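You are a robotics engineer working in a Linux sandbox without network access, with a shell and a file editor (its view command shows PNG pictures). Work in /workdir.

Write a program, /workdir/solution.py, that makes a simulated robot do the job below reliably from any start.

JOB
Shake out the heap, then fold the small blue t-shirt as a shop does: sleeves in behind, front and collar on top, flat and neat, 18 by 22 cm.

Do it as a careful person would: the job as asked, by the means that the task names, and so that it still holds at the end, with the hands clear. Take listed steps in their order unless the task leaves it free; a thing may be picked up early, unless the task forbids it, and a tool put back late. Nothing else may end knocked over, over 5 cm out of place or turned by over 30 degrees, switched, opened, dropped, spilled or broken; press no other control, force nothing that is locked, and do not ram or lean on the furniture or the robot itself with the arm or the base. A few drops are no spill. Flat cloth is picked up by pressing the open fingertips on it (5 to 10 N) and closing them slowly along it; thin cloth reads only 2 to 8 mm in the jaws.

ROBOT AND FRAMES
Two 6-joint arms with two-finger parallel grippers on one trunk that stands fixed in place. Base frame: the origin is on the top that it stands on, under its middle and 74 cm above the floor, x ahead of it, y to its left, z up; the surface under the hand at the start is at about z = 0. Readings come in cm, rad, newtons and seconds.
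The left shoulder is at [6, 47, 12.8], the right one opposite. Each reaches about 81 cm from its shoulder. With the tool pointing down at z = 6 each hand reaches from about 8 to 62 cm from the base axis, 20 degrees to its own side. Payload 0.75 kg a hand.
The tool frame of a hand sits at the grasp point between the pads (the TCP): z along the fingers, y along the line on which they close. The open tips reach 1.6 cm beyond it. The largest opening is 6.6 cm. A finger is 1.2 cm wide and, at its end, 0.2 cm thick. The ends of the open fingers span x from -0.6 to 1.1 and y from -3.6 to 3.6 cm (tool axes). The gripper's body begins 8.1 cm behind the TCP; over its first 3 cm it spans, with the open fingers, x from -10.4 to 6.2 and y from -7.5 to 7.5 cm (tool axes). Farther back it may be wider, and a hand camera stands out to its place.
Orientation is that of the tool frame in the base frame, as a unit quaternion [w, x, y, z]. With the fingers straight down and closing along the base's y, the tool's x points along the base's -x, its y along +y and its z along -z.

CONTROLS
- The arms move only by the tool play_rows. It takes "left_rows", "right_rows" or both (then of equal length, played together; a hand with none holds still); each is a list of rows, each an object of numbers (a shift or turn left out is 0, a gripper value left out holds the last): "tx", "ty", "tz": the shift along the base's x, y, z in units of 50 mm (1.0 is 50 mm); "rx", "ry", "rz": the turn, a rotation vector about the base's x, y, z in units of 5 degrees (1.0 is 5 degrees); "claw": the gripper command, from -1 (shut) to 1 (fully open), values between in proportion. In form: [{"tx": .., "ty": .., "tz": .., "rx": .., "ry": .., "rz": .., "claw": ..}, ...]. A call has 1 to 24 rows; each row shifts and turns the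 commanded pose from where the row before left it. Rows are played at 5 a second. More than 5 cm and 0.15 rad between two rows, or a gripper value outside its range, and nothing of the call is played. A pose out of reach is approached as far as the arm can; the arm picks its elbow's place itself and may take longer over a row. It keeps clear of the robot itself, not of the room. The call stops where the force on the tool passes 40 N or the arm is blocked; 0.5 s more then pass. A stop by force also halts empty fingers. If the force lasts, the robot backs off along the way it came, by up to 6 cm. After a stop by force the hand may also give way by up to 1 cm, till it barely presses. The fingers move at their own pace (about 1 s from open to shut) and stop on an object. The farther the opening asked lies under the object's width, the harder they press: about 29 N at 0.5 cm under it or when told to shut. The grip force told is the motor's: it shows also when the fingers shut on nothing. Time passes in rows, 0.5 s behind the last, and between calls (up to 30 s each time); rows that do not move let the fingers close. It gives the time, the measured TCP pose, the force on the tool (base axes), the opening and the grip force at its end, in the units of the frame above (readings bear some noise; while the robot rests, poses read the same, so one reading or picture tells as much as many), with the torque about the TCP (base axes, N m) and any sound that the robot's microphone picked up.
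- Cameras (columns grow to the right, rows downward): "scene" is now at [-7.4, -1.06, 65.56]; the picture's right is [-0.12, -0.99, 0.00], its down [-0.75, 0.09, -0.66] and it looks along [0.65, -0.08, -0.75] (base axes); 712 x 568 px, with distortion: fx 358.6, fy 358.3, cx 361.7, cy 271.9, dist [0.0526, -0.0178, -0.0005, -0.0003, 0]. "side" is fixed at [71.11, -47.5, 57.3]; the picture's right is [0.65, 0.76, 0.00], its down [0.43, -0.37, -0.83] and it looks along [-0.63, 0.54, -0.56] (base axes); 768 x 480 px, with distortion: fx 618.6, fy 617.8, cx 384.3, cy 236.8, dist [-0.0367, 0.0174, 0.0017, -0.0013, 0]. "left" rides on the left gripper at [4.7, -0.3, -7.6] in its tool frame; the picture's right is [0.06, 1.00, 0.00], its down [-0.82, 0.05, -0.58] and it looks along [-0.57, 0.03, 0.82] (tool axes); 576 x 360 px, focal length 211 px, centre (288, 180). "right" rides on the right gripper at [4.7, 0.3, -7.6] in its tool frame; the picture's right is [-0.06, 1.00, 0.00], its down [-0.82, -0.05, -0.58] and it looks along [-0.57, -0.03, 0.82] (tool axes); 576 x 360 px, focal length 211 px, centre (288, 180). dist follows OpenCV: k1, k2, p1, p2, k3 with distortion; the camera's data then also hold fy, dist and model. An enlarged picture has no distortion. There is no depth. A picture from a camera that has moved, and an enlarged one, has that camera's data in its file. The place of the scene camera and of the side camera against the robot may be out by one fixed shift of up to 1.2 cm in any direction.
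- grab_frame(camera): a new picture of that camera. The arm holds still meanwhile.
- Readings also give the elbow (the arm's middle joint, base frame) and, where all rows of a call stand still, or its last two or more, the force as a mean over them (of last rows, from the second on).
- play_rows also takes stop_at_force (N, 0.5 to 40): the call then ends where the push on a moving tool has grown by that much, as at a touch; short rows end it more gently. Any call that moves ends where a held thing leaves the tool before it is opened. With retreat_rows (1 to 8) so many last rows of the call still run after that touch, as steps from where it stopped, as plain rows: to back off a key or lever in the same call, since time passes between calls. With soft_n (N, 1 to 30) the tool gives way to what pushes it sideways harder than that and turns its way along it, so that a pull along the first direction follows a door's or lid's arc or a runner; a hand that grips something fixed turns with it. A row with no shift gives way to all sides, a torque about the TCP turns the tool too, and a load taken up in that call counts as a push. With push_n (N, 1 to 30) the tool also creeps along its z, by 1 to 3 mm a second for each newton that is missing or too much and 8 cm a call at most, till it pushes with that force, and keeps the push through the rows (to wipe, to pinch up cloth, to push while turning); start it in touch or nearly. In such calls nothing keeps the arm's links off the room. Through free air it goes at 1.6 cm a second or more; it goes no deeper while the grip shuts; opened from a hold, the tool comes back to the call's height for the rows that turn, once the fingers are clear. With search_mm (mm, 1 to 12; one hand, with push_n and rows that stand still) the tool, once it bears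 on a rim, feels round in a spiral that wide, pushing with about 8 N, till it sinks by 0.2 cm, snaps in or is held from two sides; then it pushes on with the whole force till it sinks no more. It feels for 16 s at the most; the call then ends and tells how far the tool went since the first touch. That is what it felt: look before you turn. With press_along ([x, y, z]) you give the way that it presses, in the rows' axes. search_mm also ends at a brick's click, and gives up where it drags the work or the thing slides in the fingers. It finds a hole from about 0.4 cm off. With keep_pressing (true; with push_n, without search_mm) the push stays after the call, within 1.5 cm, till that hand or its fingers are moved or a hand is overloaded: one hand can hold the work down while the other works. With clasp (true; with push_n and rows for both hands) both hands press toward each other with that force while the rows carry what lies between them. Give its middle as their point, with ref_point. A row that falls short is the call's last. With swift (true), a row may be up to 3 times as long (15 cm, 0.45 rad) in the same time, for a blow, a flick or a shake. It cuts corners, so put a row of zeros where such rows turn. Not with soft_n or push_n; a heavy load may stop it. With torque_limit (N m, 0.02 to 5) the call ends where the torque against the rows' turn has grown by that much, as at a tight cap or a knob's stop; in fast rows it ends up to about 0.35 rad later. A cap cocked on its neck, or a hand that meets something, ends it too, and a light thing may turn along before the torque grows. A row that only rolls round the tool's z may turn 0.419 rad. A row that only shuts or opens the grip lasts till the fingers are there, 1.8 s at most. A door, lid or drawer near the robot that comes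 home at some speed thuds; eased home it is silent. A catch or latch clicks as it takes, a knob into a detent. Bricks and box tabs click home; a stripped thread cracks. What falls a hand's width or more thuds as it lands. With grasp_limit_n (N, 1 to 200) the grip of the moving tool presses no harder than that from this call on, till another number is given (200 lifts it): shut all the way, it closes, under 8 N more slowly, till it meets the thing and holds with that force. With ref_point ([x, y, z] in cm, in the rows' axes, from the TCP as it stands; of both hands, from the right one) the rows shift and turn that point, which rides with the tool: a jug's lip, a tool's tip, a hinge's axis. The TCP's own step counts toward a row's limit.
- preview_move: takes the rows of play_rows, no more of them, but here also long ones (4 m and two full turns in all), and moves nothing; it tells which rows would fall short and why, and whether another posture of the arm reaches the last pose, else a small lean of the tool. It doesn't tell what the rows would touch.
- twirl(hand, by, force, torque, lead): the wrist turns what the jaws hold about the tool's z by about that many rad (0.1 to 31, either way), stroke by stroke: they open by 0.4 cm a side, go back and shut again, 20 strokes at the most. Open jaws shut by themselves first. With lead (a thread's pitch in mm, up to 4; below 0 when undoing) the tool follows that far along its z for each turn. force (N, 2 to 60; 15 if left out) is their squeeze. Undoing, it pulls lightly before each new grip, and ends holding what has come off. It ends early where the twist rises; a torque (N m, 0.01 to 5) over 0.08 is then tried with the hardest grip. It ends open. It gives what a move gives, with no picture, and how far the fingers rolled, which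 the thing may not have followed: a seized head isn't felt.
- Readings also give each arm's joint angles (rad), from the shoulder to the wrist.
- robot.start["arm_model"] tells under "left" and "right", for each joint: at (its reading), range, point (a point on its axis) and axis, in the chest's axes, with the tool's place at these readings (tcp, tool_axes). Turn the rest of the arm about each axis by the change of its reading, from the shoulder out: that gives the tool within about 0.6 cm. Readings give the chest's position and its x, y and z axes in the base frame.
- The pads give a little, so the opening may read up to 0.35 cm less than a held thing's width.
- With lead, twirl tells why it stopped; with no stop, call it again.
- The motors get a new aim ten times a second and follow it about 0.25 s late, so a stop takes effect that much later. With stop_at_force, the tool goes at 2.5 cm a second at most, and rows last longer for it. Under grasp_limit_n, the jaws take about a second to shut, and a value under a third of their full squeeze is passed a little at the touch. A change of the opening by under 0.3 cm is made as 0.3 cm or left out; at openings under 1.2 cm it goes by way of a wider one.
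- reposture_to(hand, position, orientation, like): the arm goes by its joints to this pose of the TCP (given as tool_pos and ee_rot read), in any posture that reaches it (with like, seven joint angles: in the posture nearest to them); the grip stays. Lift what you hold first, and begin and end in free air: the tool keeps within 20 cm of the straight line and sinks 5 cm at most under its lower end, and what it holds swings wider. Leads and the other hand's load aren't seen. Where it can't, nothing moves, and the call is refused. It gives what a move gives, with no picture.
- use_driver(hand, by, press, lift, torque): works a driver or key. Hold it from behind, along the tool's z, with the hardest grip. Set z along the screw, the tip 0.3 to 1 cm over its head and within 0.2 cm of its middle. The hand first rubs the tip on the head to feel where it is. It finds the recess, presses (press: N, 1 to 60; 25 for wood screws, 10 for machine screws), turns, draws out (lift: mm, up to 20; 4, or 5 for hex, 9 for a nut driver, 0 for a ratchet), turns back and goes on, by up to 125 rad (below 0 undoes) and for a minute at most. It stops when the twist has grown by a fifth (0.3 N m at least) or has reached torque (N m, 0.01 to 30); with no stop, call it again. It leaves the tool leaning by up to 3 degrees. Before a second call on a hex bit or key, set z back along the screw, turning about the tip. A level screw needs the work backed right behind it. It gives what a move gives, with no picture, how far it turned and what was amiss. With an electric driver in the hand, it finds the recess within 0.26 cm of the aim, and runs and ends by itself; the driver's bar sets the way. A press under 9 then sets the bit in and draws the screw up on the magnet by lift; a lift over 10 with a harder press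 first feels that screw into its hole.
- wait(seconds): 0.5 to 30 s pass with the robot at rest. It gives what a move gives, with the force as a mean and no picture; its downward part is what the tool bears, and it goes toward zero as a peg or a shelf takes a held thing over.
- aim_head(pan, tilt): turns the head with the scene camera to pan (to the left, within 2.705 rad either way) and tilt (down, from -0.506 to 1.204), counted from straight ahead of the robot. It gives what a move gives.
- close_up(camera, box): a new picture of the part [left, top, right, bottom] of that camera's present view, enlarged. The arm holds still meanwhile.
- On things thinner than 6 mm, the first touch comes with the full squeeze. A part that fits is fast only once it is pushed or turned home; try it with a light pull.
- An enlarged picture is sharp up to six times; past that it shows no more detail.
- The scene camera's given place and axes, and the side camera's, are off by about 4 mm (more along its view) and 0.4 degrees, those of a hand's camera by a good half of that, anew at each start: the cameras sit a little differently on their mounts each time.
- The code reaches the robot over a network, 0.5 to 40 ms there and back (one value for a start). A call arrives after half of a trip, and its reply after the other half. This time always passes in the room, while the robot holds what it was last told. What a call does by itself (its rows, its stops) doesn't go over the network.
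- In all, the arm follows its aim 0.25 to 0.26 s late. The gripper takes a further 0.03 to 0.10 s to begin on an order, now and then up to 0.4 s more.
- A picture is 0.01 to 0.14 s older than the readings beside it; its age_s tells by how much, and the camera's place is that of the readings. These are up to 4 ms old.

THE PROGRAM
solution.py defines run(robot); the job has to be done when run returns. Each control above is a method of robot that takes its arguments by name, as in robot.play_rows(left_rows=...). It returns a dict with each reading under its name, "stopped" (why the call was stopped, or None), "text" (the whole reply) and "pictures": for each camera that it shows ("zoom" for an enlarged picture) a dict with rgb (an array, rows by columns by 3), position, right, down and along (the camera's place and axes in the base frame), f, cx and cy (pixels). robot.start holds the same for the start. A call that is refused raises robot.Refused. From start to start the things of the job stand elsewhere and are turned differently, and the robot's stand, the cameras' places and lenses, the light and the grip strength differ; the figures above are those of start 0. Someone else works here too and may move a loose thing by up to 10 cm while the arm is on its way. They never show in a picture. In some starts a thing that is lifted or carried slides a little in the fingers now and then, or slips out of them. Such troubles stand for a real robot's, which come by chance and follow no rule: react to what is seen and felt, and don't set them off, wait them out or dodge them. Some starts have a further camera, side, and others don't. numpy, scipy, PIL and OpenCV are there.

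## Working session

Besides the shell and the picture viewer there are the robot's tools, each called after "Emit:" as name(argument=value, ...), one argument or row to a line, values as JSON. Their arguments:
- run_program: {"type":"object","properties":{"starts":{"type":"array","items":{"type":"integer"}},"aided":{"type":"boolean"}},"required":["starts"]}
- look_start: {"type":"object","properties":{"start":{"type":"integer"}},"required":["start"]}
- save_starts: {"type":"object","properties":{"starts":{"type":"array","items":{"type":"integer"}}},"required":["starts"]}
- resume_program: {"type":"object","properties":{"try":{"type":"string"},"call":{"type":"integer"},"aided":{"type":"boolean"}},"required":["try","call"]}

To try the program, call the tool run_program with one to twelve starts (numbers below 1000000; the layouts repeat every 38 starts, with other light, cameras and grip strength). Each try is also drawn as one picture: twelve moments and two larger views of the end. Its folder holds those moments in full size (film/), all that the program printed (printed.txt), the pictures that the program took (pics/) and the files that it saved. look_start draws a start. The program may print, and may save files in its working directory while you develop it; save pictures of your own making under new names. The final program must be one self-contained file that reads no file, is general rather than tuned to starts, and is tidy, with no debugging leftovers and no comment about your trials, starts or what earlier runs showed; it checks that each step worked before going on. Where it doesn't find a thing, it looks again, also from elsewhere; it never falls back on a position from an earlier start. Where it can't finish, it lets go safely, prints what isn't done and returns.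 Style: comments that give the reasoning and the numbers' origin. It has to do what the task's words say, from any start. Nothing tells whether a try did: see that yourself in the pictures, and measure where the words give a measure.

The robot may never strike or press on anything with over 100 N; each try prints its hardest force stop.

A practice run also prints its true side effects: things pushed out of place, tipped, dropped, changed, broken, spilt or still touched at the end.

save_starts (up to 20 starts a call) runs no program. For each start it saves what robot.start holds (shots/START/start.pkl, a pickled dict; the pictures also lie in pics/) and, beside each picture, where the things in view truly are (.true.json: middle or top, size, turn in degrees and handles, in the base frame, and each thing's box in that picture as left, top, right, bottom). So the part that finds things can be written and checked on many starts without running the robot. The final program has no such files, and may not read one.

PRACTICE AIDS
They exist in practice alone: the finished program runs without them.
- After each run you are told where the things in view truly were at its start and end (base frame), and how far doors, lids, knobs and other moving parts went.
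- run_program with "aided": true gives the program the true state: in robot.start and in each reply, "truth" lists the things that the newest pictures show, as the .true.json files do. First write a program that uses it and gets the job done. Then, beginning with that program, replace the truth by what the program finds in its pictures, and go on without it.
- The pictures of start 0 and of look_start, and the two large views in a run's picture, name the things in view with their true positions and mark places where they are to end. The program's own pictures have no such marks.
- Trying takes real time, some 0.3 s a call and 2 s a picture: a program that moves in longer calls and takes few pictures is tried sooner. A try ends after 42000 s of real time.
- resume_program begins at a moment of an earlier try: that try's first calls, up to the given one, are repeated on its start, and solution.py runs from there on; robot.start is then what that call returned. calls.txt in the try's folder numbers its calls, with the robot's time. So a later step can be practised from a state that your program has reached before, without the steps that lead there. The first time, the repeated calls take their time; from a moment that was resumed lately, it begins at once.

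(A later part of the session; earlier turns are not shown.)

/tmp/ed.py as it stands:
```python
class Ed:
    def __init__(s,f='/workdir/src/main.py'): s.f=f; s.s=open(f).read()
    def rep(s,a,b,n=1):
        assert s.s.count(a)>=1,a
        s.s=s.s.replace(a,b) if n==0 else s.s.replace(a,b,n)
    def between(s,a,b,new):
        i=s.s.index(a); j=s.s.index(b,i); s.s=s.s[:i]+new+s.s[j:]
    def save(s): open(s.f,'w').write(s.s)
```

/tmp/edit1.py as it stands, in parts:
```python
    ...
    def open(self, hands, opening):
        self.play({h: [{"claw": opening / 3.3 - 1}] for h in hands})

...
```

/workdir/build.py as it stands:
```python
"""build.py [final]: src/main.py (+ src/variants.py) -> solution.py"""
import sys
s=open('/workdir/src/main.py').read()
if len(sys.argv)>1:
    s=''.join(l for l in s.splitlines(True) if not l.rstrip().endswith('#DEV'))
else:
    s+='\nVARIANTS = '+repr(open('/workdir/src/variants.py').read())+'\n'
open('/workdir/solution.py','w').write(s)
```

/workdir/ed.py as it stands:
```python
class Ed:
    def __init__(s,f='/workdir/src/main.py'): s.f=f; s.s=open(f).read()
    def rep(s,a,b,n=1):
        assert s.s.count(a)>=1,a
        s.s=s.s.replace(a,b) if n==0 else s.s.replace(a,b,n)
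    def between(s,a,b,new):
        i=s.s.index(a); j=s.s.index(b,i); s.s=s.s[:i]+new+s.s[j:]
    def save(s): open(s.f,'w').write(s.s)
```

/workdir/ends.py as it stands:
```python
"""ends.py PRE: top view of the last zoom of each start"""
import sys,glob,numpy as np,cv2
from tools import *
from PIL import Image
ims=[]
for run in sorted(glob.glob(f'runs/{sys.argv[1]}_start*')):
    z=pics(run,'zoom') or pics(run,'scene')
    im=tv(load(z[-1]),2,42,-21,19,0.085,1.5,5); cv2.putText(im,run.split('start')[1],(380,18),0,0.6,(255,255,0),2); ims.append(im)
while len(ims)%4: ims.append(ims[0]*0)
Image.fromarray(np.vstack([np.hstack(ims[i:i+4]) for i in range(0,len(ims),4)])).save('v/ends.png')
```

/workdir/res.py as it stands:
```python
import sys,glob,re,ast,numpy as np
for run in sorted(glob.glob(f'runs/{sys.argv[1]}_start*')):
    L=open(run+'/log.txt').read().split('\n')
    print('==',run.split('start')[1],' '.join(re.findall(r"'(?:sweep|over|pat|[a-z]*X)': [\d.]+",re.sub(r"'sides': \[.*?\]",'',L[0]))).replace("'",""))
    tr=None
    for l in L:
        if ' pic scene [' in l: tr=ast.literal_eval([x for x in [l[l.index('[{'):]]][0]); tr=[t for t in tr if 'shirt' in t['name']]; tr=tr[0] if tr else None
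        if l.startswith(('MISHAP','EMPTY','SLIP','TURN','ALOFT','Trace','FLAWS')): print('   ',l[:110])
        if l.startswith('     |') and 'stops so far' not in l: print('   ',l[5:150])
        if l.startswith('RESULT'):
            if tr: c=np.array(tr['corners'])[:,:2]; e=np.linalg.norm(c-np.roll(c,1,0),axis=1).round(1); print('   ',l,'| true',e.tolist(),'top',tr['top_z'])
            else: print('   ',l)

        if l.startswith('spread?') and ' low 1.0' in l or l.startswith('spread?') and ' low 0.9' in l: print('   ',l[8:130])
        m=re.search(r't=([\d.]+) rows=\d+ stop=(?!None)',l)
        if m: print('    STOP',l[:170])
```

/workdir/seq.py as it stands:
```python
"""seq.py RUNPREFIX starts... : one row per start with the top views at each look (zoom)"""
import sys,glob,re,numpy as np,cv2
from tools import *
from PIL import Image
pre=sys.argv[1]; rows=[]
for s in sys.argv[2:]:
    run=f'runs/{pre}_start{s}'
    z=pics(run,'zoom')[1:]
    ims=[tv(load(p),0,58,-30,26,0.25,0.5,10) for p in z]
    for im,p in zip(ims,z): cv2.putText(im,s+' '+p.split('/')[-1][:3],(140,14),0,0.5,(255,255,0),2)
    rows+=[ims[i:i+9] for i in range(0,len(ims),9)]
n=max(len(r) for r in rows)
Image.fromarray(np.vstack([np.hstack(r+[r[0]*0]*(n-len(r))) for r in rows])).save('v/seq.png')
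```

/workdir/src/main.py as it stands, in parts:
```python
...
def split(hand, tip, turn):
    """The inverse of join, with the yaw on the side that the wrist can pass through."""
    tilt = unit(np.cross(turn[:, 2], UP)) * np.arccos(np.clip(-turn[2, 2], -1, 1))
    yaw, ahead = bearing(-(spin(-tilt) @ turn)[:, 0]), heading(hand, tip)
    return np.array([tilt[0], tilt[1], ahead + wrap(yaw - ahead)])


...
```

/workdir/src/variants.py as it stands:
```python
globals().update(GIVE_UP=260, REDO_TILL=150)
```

```bash
cd /workdir && sed -i "s/re.search(r'\\\\\[.\*?\\\\\]',l).group()) if kind/re.search(r'\\\\[[-0-9., ]*\\\\]',l).group()) if kind/" t_low.py && grep -n "if kind" t_low.py && python3 t_low.py | cut -c1-200
```

```text
14:            p=eval(re.search(r'\[[-0-9., ]*\]',l).group()) if kind=='tip' else [np.nan]*3
0 4 n 142 none 0 hem 34 empty3 0 lowscore 0 u [14.9 24.5 31.8] layouts [1, 2, 3, 4, 7, 8, 9, 10, 12, 13, 15, 16, 17, 18, 19, 20, 21, 22, 23, 25, 27, 29, 31, 34, 37]
4 8 n 46 none 0 hem 10 empty3 0 lowscore 1 u [15.7 26.2 34.7] layouts [2, 3, 4, 7, 10, 12, 13, 14, 15, 16, 17, 19, 21, 22, 23, 25, 27, 31, 34, 37]
8 14 n 91 none 1 hem 22 empty3 1 lowscore 3 u [14.6 23.6 32.1] layouts [1, 2, 3, 8, 9, 10, 12, 13, 16, 17, 18, 19, 21, 22, 23, 27, 29, 34, 37]
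14 20 n 38 none 3 hem 8 empty3 0 lowscore 1 u [11.6 18.5 30.9] layouts [2, 10, 13, 21, 22, 34, 37]
20 40 n 34 none 3 hem 1 empty3 7 lowscore 9 u [10.7 18.2 25.2] layouts [2, 21, 22, 37]
('016_start300', 34, 14.4, 43.6, 'tip', 32.5, 0, 0.87)
('016_start300', 34, 16.68, 46.8, 'tip', 25.5, 0, 0.91)
('016_start303', 37, 14.48, 40.0, 'tip', 18.5, 0, 0.91)
('016_start303', 37, 23.08, 48.6, 'tip', 15.5, 0, 0.9)
('016_start306', 2, 16.56, 43.0, 'tip', 32.5, 0, 0.83)
('016_start326', 22, 14.16, 36.0, 'hem', nan, 0, 0.91)
('016_start326', 22, 22.68, 43.6, 'tip', 12.5, 0, 0.83)
('016_start326', 22, 23.08, 44.0, 'tip', 18.5, 0, 0.93)
('016_start326', 22, 18.68, 39.6, 'tip', 15.5, 0, 0.89)
('016_start326', 22, 15.28, 36.2, 'tip', 15.5, 0, 0.92)
('017_start341', 37, 18.08, 43.6, 'tip', 19.5, 0, 0.87)
('017_start341', 37, 22.28, 47.8, 'tip', 19.83, 0, 0.92)
('017_start341', 37, 21.16, 47.6, 'hem', nan, 0, 0.6)
('017_start344', 2, 22.56, 54.2, 'tip', 29.619999999999997, 0, 0.91)
('017_start355', 13, 14.92, 43.2, 'tip', 31.1, 0, 0.9)
('017_start355', 13, 15.4, 44.6, 'tip', 24.03, 0, 0.89)
('017_start363', 21, 16.36, 47.4, 'tip', 25.97, 0, 0.46)
('017_start364', 22, 14.6, 34.6, 'tip', 17.8, 0, 0.91)
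('017_start364', 22, 26.68, 47.6, 'tip', 10.690000000000001, 3, 0.48)
('017_start402', 22, 15.28, 36.2, 'hem', nan, 0, 0.92)
('017_start402', 22, 15.28, 36.2, 'tip', 13.760000000000002, 0, 0.89)
('017_start402', 22, 25.48, 46.4, 'tip', 11.27, 3, 0.87)
('017_start402', 22, 26.28, 47.2, 'tip', 19.8, 0, 0.85)
('017_start402', 22, 16.68, 37.6, 'none', nan, 0, None)
('018_start417', 37, 20.08, 45.6, 'tip', 27.020000000000003, 0, 0.93)
('018_start417', 37, 14.56, 41.0, 'hem', nan, 0, 0.91)
('018_start417', 37, 14.88, 40.4, 'hem', nan, 0, 0.89)
('018_start417', 37, 20.88, 46.4, 'tip', 26.4, 0, 0.88)
('018_start417', 37, 21.88, 47.4, 'tip', 25.02, 0, 0.9)
('018_start420', 2, 22.68, 48.2, 'tip', 14.91, 3, -0.0)
('018_start420', 2, 23.48, 54.2, 'none', nan, 0, None)
('018_start420', 2, 20.76, 47.2, 'tip', 19.16, 0, 0.93)
('018_start420', 2, 20.48, 46.0, 'tip', 19.18, 0, 0.9)
('018_start420', 2, 22.48, 48.0, 'tip', 20.73, 0, 0.81)
('018_start440', 22, 14.28, 35.2, 'tip', 17.97, 0, 0.92)
('018_start440', 22, 15.88, 36.8, 'hem', nan, 0, 0.92)
('018_start455', 37, 16.08, 41.6, 'tip', 26.25, 0, 0.92)
('018_start458', 2, 15.24, 42.6, 'tip', 28.25, 0, 0.91)
('018_start478', 22, 21.28, 42.2, 'tip', 24.45, 0, 0.47)
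('018_start478', 22, 22.88, 43.8, 'tip', 21.09, 0, 0.88)
('018_start478', 22, 19.88, 40.8, 'tip', 11.59, 0, 0.71)
('018_start478', 22, 25.48, 46.4, 'tip', 10.940000000000001, 3, 0.12)
('018_start478', 22, 28.08, 53.8, 'tip', 15.690000000000001, 0, 0.87)
('019_start1009', 21, 20.0, 40.0, 'tip', 10.129999999999999, 0, 0.82)
('019_start1009', 21, 18.48, 39.4, 'tip', 14.329999999999998, 0, 0.75)
('019_start1009', 21, 14.72, 47.6, 'tip', 30.729999999999997, 0, 0.92)
('019_start1009', 21, 16.16, 38.0, 'hem', nan, 0, 0.88)
('019_start1010', 22, 18.08, 39.0, 'tip', 25.35, 0, 0.93)
('019_start1010', 22, 20.68, 41.6, 'tip', 18.54, 0, 0.87)
('019_start1010', 22, 18.08, 39.0, 'tip', 10.73, 0, 0.92)
('019_start1010', 22, 18.88, 39.8, 'tip', 14.239999999999998, 0, 0.92)
('019_start1010', 22, 27.68, 48.6, 'tip', 19.63, 0, 0.88)
('019_start1010', 22, 16.68, 37.6, 'none', nan, 0, None)
('019_start1010', 22, 18.08, 39.0, 'tip', 14.52, 0, 0.9)
('019_start1010', 22, 17.08, 38.0, 'tip', 11.0, 0, 0.85)
('019_start1010', 22, 27.28, 48.2, 'tip', 17.81, 0, 0.77)
('019_start1010', 22, 16.68, 37.6, 'hem', nan, 0, 0.93)
('019_start1010', 22, 18.88, 39.8, 'tip', 20.91, 0, 0.89)
('019_start1010', 22, 20.28, 41.2, 'tip', 10.57, 3, 0.59)
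('019_start1010', 22, 28.08, 53.8, 'tip', 11.36, 0, 0.4)
('020_start1028', 2, 22.12, 45.8, 'tip', 18.84, 0, 0.89)
('020_start1028', 2, 14.92, 38.6, 'tip', 18.78, 0, 0.92)
('020_start1036', 10, 16.96, 38.8, 'hem', nan, 0, 0.83)
('020_start1086', 22, 20.0, 40.0, 'none', nan, 0, None)
('020_start1124', 22, 16.08, 37.0, 'tip', 12.940000000000001, 0, 0.9)
('020_start1162', 22, 26.68, 47.6, 'tip', 15.059999999999999, 0, 0.86)
('020_start1162', 22, 14.08, 35.0, 'tip', 11.649999999999999, 0, 0.93)
('020_start1162', 22, 27.08, 48.0, 'tip', 13.100000000000001, 3, -0.02)
('020_start1162', 22, 28.08, 54.2, 'none', nan, 0, None)
('020_start1162', 22, 18.48, 39.4, 'none', nan, 0, None)
('020_start1162', 22, 26.48, 47.4, 'tip', 14.219999999999999, 3, 0.61)
('020_start1162', 22, 28.08, 53.6, 'tip', 10.42, 0, 0.44)
```

```bash
cd /workdir && cat > t_slv.py <<'EOF'
import glob,re,numpy as np
rows=[]
for run in sorted(glob.glob('runs/01[6-9]_start*')+glob.glob('runs/020_start*')):
    try: L=open(run+'/log.txt').read().split('\n')
    except: continue
    sp=None;cur=None
    for l in L:
        if l.startswith('spread?'): sp=l
        if l.startswith('== fold') and 'sleeves' in (sp or ''):
            cur=(eval(sp.split('sleeves')[1]),float(sp.split('width')[1].split()[0]))
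        if l.startswith('RESULT') and cur:
            p=l.split(); s=int(run.split('start')[1])
            rows.append((round(min(cur[0])-cur[1]/2,1),round(max(cur[0])-cur[1]/2,1),run[5:],s%38,float(p[1]),float(p[2]),float(p[4]))); cur=None
for r in sorted(rows):
    ok=max(abs(r[4]-18),abs(r[5]-22))<1.5 and r[6]>=.93
    print(*r,'' if ok else 'BAD')
EOF
python3 t_slv.py
```

```text
1.5 6.1 019_start1006 18 18.41 23.23 0.95 
2.4 2.8 020_start1033 7 20.13 23.87 0.88 BAD
2.4 8.8 018_start425 7 17.93 21.99 0.97 
2.6 3.4 016_start326 22 26.08 20.67 0.89 BAD
2.6 7.5 017_start341 37 20.57 22.64 0.95 BAD
2.7 3.8 018_start405 25 17.84 22.15 0.98 
2.7 8.4 020_start1124 22 20.05 20.15 0.92 BAD
2.8 3.4 016_start300 34 20.01 21.45 0.91 BAD
2.8 9.5 019_start1005 17 18.35 21.45 0.97 
3.2 4.4 017_start364 22 18.79 23.07 0.93 
3.2 6.1 018_start440 22 23.53 23.39 0.89 BAD
3.4 3.7 016_start321 17 18.96 22.24 0.93 
3.5 8.9 020_start1049 23 18.07 21.14 0.98 
3.6 3.7 017_start346 4 18.29 21.15 0.96 
3.6 4.9 020_start1086 22 18.89 20.84 0.95 
3.6 5.6 017_start344 2 20.15 21.83 0.95 BAD
3.7 8.6 019_start1008 20 19.29 21.73 0.96 
3.9 4.3 018_start407 27 16.73 22.37 0.96 
3.9 9.1 019_start1001 13 17.51 22.1 0.95 
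4.0 6.1 017_start341 37 20.68 21.22 0.92 BAD
4.1 6.0 017_start351 9 17.29 22.98 0.98 
4.1 8.7 020_start1036 10 18.64 22.33 0.96 
4.2 4.5 017_start359 17 18.07 21.49 0.97 
4.2 7.3 016_start306 2 20.0 23.21 0.96 BAD
4.3 4.4 016_start308 4 17.39 22.8 0.95 
4.3 8.3 019_start1001 13 18.84 23.7 0.95 BAD
4.4 6.5 017_start363 21 19.57 22.57 0.92 BAD
4.5 8.9 019_start1009 21 17.41 22.09 0.98 
4.5 9.1 016_start308 4 19.92 22.73 0.92 BAD
4.6 9.1 019_start1011 23 21.09 21.25 0.96 BAD
4.9 8.3 020_start1048 22 18.76 21.8 0.96 
4.9 9.6 016_start333 29 20.9 21.39 0.91 BAD
5.0 7.9 020_start1022 34 20.4 22.26 0.93 BAD
5.0 8.7 019_start1000 12 17.71 22.51 0.97 
5.4 8.7 019_start1002 14 18.31 22.44 0.98 
5.7 5.7 016_start316 12 16.98 23.03 0.97 
5.7 7.9 018_start414 34 19.15 21.4 0.95 
6.2 8.8 017_start376 34 18.83 21.62 0.95 
6.4 9.1 019_start1011 23 18.88 21.79 0.97 
6.8 7.9 018_start455 37 18.93 22.13 0.97 
7.1 9.5 016_start314 10 18.87 22.27 0.97 
7.4 8.0 020_start1200 22 18.95 20.63 0.95 
7.5 8.3 016_start322 18 17.37 23.07 0.98 
7.6 8.9 018_start458 2 18.91 21.89 0.94 
7.7 7.9 016_start303 37 20.05 21.91 0.92 BAD
7.7 8.0 019_start1004 16 19.04 22.37 0.96 
7.7 8.5 020_start1028 2 19.1 22.33 0.93 
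7.7 9.1 016_start335 31 18.59 22.54 0.95 
7.7 9.4 019_start1007 19 18.06 21.55 0.97 
7.9 8.5 020_start1025 37 18.06 23.41 0.96 
7.9 8.6 019_start1009 21 20.28 22.19 0.94 BAD
8.2 8.4 019_start1003 15 19.42 22.43 0.96 
8.2 8.6 018_start421 3 17.89 23.0 0.95 
8.4 9.0 020_start1027 1 17.64 22.13 0.96 
8.5 8.9 018_start403 23 18.81 21.08 0.96 
8.6 9.4 016_start312 8 18.74 21.92 0.96 
8.9 9.3 017_start365 23 18.98 21.62 0.95 
```

```bash
cd /workdir && python3 - <<'EOF'
from ed import Ed
e=Ed()
e.rep("""        low = max(high - 0.92 * run, 2.0)
""","""        low = np.clip(high - 0.92 * run, 2, 14)  # on a short table, cloth held higher would hide the end from the head
""")
e.save()
EOF
awk 'length>120' src/main.py | grep -v '#DEV'; echo 'globals().update(GIVE_UP=200, REDO_TILL=100)' > src/variants.py && python3 build.py && rm -f /tmp/log.txt && P=runs/010_start119/pics; timeout 550 python3 fake.py $P/004_scene.png $P/101_scene.png $P/106_scene.png $P/121_scene.png $P/138_scene.png $P/153_scene.png -- $P/101_scene.png | tail -5; grep '!!\|Trace\|RESULT' /tmp/log.txt | head; python3 -c "
for l in (22,2,37,21,34): print(l,[s for s in range(1201,1480) if s%38==l])"
```

```text
Not done: it measures 20.8 by 20.4 cm.
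RESULT 20.83 20.44 fill 0.94 fish 38.56 post 7.6
22 [1238, 1276, 1314, 1352, 1390, 1428, 1466]
2 [1218, 1256, 1294, 1332, 1370, 1408, 1446]
37 [1215, 1253, 1291, 1329, 1367, 1405, 1443]
21 [1237, 1275, 1313, 1351, 1389, 1427, 1465]
34 [1212, 1250, 1288, 1326, 1364, 1402, 1440, 1478]
```

Emit:
run_program(
  starts=[1238,1276,1314,1352,1390,1218,1256,1294,1215,1253,1237,1212],
  aided=false,
)

```text
start 1238: the program ran to its end; ended at 170 s after 126 calls; force stops 0; side effects: none; picture: runs/021_start1238/film.png
truly, at the start (base frame, cm): small blue t-shirt middle [14.7, -20.7, 2.8], its own corners (two of the hem, then the upper outer ends) [[21.2, -20.0, 0.2], [15.3, -13.0, 0.2], [11.5, -11.6, 0.1], [21.8, -26.7, 0.1]], the middle of its top edge [4.6, -22.5, 0.2], 20% lying open
truly, at the end (base frame, cm): small blue t-shirt middle [18.4, 2.8, 1.7], its own corners (two of the hem, then the upper outer ends) [[23.3, 5.2, 0.5], [17.5, 0.9, 1.2], [20.8, 5.2, 1.7], [20.5, -2.3, 1.7]], the middle of its top edge [7.6, 5.1, 0.2], 25% lying open
Not done: it measures 18.9 by 19.3 cm; its outline is not square; it touches the post.

start 1276: the program ran to its end; ended at 169 s after 132 calls; force stops 0; side effects: none; picture: runs/021_start1276/film.png
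truly, at the start (base frame, cm): small blue t-shirt middle [14.7, -20.7, 2.8], its own corners (two of the hem, then the upper outer ends) [[21.2, -20.0, 0.2], [15.3, -13.0, 0.2], [11.5, -11.6, 0.1], [21.8, -26.7, 0.1]], the middle of its top edge [4.6, -22.5, 0.2], 20% lying open
truly, at the end (base frame, cm): small blue t-shirt middle [19.9, 2.2, 1.8], its own corners (two of the hem, then the upper outer ends) [[20.3, 5.7, 1.7], [22.8, 7.2, 1.0], [19.0, 1.0, 2.0], [21.0, 1.6, 2.1]], the middle of its top edge [8.7, 2.5, 0.5], 26% lying open
truly, parts that move: green gift box left front ear turns from 90 (shut) to 0 (open) degrees: -0 at the start, -0 to -0 on the way, -0 at the end; green gift box front wall turns from 90 (shut) to 0 (open) degrees: 0 at the start, 0 to 0 on the way, 0 at the end; green gift box right front ear turns from 90 (shut) to 0 (open) degrees: -0 at the start, -0 to -0 on the way, -0 at the end
Not done: it measures 19.7 by 20.4 cm; its outline is not square.

start 1314: the program ran to its end; ended at 161 s after 126 calls; force stops 0; side effects: none; picture: runs/021_start1314/film.png
truly, at the start (base frame, cm): small blue t-shirt middle [14.7, -20.7, 2.8], its own corners (two of the hem, then the upper outer ends) [[21.2, -20.0, 0.2], [15.3, -13.0, 0.2], [11.5, -11.6, 0.1], [21.8, -26.7, 0.1]], the middle of its top edge [4.6, -22.5, 0.2], 20% lying open
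truly, at the end (base frame, cm): small blue t-shirt middle [19.4, 1.8, 1.8], its own corners (two of the hem, then the upper outer ends) [[25.9, 3.2, 0.8], [20.4, -0.3, 1.8], [22.6, 1.1, 3.1], [14.4, -2.1, 0.1]], the middle of its top edge [8.4, 6.6, 0.2], 26% lying open
Not done: it measures 19.0 by 20.0 cm.

start 1352: the program ran to its end; ended at 166 s after 130 calls; force stops 0; side effects: none; picture: runs/021_start1352/film.png
truly, at the start (base frame, cm): small blue t-shirt middle [14.7, -20.7, 2.8], its own corners (two of the hem, then the upper outer ends) [[21.2, -20.0, 0.2], [15.3, -13.0, 0.2], [11.5, -11.6, 0.1], [21.8, -26.7, 0.1]], the middle of its top edge [4.6, -22.5, 0.2], 20% lying open
truly, at the end (base frame, cm): small blue t-shirt middle [19.5, 3.0, 1.7], its own corners (two of the hem, then the upper outer ends) [[21.7, 7.1, 2.2], [20.6, 5.4, 1.9], [21.5, 1.7, 2.4], [18.5, 1.3, 2.1]], the middle of its top edge [7.8, 6.7, 0.3], 28% lying open
Not done: it measures 21.1 by 20.9 cm; its outline is not square.

start 1390: the program ran to its end; ended at 169 s after 132 calls; force stops 0; side effects: none; picture: runs/021_start1390/film.png
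truly, at the start (base frame, cm): small blue t-shirt middle [14.7, -20.7, 2.8], its own corners (two of the hem, then the upper outer ends) [[21.2, -20.0, 0.2], [15.3, -13.0, 0.2], [11.5, -11.6, 0.1], [21.8, -26.7, 0.1]], the middle of its top edge [4.6, -22.5, 0.2], 20% lying open
truly, at the end (base frame, cm): small blue t-shirt middle [18.7, 0.5, 1.7], its own corners (two of the hem, then the upper outer ends) [[23.4, 1.0, 0.5], [16.3, 1.9, 1.7], [20.8, -2.6, 2.9], [14.2, 1.6, 1.6]], the middle of its top edge [9.9, 6.4, 0.7], 24% lying open
Not done: it measures 18.4 by 19.3 cm.

start 1218: the program ran to its end; ended at 168 s after 121 calls; force stops 0; side effects: none; picture: runs/021_start1218/film.png
truly, at the start (base frame, cm): small blue t-shirt middle [18.6, -25.0, 2.8], its own corners (two of the hem, then the upper outer ends) [[24.2, -28.5, 0.2], [23.9, -19.3, 0.2], [21.8, -15.8, 0.1], [20.5, -34.1, 0.1]], the middle of its top edge [9.6, -20.2, 0.2], 20% lying open
truly, at the end (base frame, cm): small blue t-shirt middle [21.2, -0.1, 1.4], its own corners (two of the hem, then the upper outer ends) [[14.7, -0.2, 0.6], [14.4, 2.7, 0.6], [20.7, -2.3, 2.6], [24.1, -1.6, 0.6]], the middle of its top edge [8.4, -1.4, 0.4], 29% lying open
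Not done: it measures 19.8 by 22.1 cm.

start 1256: the program ran to its end; ended at 161 s after 127 calls; force stops 0; side effects: none; picture: runs/021_start1256/film.png
truly, at the start (base frame, cm): small blue t-shirt middle [18.6, -25.0, 2.8], its own corners (two of the hem, then the upper outer ends) [[24.2, -28.5, 0.2], [23.9, -19.3, 0.2], [21.8, -15.8, 0.1], [20.5, -34.1, 0.1]], the middle of its top edge [9.6, -20.2, 0.2], 20% lying open
truly, at the end (base frame, cm): small blue t-shirt middle [21.6, 0.6, 1.3], its own corners (two of the hem, then the upper outer ends) [[14.5, -3.1, 1.3], [13.1, 7.3, 0.2], [20.0, 0.1, 0.8], [23.1, 1.4, 0.5]], the middle of its top edge [8.5, -0.5, 0.2], 32% lying open
Not done: it measures 22.2 by 23.3 cm; its outline is not square.

start 1294: the program ran to its end; ended at 162 s after 119 calls; force stops 0; side effects: none; picture: runs/021_start1294/film.png
truly, at the start (base frame, cm): small blue t-shirt middle [18.6, -25.0, 2.8], its own corners (two of the hem, then the upper outer ends) [[24.2, -28.5, 0.2], [23.9, -19.3, 0.2], [21.8, -15.8, 0.1], [20.5, -34.1, 0.1]], the middle of its top edge [9.6, -20.2, 0.2], 20% lying open
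truly, at the end (base frame, cm): small blue t-shirt middle [21.0, 0.0, 1.3], its own corners (two of the hem, then the upper outer ends) [[13.6, 0.3, 1.3], [13.7, 13.9, 0.5], [21.7, -2.3, 1.4], [23.3, 1.4, 1.3]], the middle of its top edge [8.4, -1.3, 0.2], 31% lying open
Not done: it measures 23.0 by 22.3 cm; its outline is not square.

start 1215: the program ran to its end; ended at 163 s after 121 calls; force stops 0; side effects: none; picture: runs/021_start1215/film.png
truly, at the start (base frame, cm): small blue t-shirt middle [12.7, -24.1, 2.8], its own corners (two of the hem, then the upper outer ends) [[18.4, -27.2, 0.2], [17.5, -18.1, 0.2], [15.2, -14.8, 0.1], [15.2, -33.1, 0.1]], the middle of its top edge [3.4, -20.0, 0.2], 20% lying open
truly, at the end (base frame, cm): small blue t-shirt middle [21.4, -0.3, 1.2], its own corners (two of the hem, then the upper outer ends) [[12.9, 0.9, 1.0], [13.7, 11.6, 1.1], [20.4, -2.7, 0.8], [23.8, -5.3, 1.1]], the middle of its top edge [9.5, -0.7, 0.3], 32% lying open
Not done: it measures 22.8 by 21.7 cm; its outline is not square.

start 1253: the program ran to its end; ended at 170 s after 121 calls; force stops 0; side effects: none; picture: runs/021_start1253/film.png
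truly, at the start (base frame, cm): small blue t-shirt middle [12.7, -24.1, 2.8], its own corners (two of the hem, then the upper outer ends) [[18.4, -27.2, 0.2], [17.5, -18.1, 0.2], [15.2, -14.8, 0.1], [15.2, -33.1, 0.1]], the middle of its top edge [3.4, -20.0, 0.2], 20% lying open
truly, at the end (base frame, cm): small blue t-shirt middle [22.0, 1.9, 1.4], its own corners (two of the hem, then the upper outer ends) [[15.4, 3.0, 0.4], [16.2, 10.8, 0.8], [23.3, 3.7, 0.5], [21.4, -0.9, 1.1]], the middle of its top edge [9.8, 1.5, 0.2], 31% lying open
Not done: it measures 20.7 by 21.8 cm.

start 1237: the program ran to its end; ended at 147 s after 110 calls; force stops 0; side effects: none; picture: runs/021_start1237/film.png
truly, at the start (base frame, cm): small blue t-shirt middle [28.9, 4.3, 2.8], its own corners (two of the hem, then the upper outer ends) [[35.5, 4.9, 0.2], [29.7, 12.0, 0.2], [25.9, 13.5, 0.1], [35.9, -1.8, 0.1]], the middle of its top edge [18.9, 2.7, 0.2], 20% lying open
truly, at the end (base frame, cm): small blue t-shirt middle [22.8, -1.1, 1.2], its own corners (two of the hem, then the upper outer ends) [[16.8, -2.8, 1.1], [15.8, -0.4, 1.8], [20.6, 2.8, 2.1], [19.8, 3.3, 0.9]], the middle of its top edge [11.9, -1.5, 0.2], 29% lying open
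The shirt is shaken out and folded.

start 1212: the program ran to its end; ended at 162 s after 119 calls; force stops 0; side effects: none; picture: runs/021_start1212/film.png
truly, at the start (base frame, cm): small blue t-shirt middle [24.5, -19.6, 2.8], its own corners (two of the hem, then the upper outer ends) [[30.1, -23.1, 0.2], [29.8, -13.9, 0.2], [27.7, -10.4, 0.1], [26.4, -28.7, 0.1]], the middle of its top edge [15.6, -14.8, 0.2], 20% lying open
truly, at the end (base frame, cm): small blue t-shirt middle [22.1, 0.3, 1.3], its own corners (two of the hem, then the upper outer ends) [[14.4, -2.1, 1.3], [12.6, 8.0, 0.6], [24.7, 3.4, 1.0], [23.1, 0.3, 0.5]], the middle of its top edge [10.9, 2.4, 0.2], 30% lying open
Not done: it measures 20.8 by 21.1 cm.
```

```bash
cd /workdir && cp src/main.py src/main_021.py && python3 ends.py 021 && python3 seq.py 021 1218 1256 1294 1215 1253 1212 1238 1352 && python3 res.py 021 | cut -c1-200
```

```text
== 1212 
    [6.48, 0.65, 0.0] -1.56 width 31.19 length 40.76 low 1.0 high 1.0 sleeves [21.74, 23.54]
    RESULT 20.84 21.15 fill 0.94 fish 33.16 post 10.43
    FLAWS ['it measures 20.8 by 21.1 cm']
== 1215 
    [5.37, 0.29, 0.0] 0.24 width 31.89 length 36.97 low 1.0 high 1.0 sleeves [20.17, 18.64]
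    RESULT 22.82 21.72 fill 0.93 fish 32.0 post 8.98
    FLAWS ['it measures 22.8 by 21.7 cm', 'its outline is not square']
== 1218 
    [6.13, 0.72, 0.0] -1.11 width 31.41 length 36.61 low 1.0 high 1.0 sleeves [22.94, 19.47]
    RESULT 19.82 22.14 fill 0.95 fish 31.6 post 8.21
    FLAWS ['it measures 19.8 by 22.1 cm']
== 1237 
    [12.34, -2.38, 0.0] 2.71 width 31.81 length 44.56 low 1.0 high 1.0 sleeves [23.76, 23.45]
    RESULT 19.04 22.46 fill 0.96 fish 37.84 post 10.7
    FLAWS []
== 1238 
    TURNUP
    [6.81, 0.68, 0.0] -3.94 width 32.34 length 30.01 low 1.0 high 1.0 sleeves [20.41, 23.85]
    RESULT 18.87 19.33 fill 0.92 fish 33.36 post 5.49
    FLAWS ['it measures 18.9 by 19.3 cm', 'its outline is not square', 'it touches the post']
== 1253 
    [6.64, 1.08, 0.0] -0.81 width 31.22 length 36.37 low 1.0 high 1.0 sleeves [23.19, 18.02]
    RESULT 20.71 21.8 fill 0.96 fish 28.24 post 10.13
    FLAWS ['it measures 20.7 by 21.8 cm']
== 1256 
    [5.89, 1.11, 0.0] 0.39 width 31.34 length 36.83 low 1.0 high 1.0 sleeves [19.26, 18.54]
    RESULT 22.24 23.28 fill 0.92 fish 35.44 post 8.35
    FLAWS ['it measures 22.2 by 23.3 cm', 'its outline is not square']
== 1276 
    TURNUP
    [7.56, -0.53, 0.0] -2.32 width 32.23 length 29.28 low 1.0 high 1.0 sleeves [20.85, 20.35]
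    RESULT 19.66 20.36 fill 0.91 fish 30.72 post 7.07
    FLAWS ['it measures 19.7 by 20.4 cm', 'its outline is not square']
== 1294 
    [5.53, 0.98, 0.0] -2.58 width 31.7 length 36.6 low 1.0 high 1.0 sleeves [24.37, 23.88]
    RESULT 23.03 22.33 fill 0.9 fish 32.76 post 8.16
    FLAWS ['it measures 23.0 by 22.3 cm', 'its outline is not square']
== 1314 
    TURNUP
    [6.96, -0.79, 0.0] -5.24 width 32.5 length 30.15 low 1.0 high 1.0 sleeves [25.42, 20.01]
    RESULT 19.01 20.01 fill 0.96 fish 30.0 post 7.87
    FLAWS ['it measures 19.0 by 20.0 cm']
== 1352 
    TURNUP
    [6.63, -0.42, 0.0] -4.12 width 32.42 length 30.05 low 1.0 high 1.0 sleeves [24.79, 19.8]
    RESULT 21.1 20.9 fill 0.91 fish 30.8 post 6.48
    FLAWS ['it measures 21.1 by 20.9 cm', 'its outline is not square']
== 1390 
    TURNUP
    [7.16, -0.53, 0.0] -6.94 width 32.29 length 30.85 low 1.0 high 1.0 sleeves [24.61, 19.83]
    RESULT 18.42 19.29 fill 0.94 fish 32.04 post 6.49
    FLAWS ['it measures 18.4 by 19.3 cm']
```

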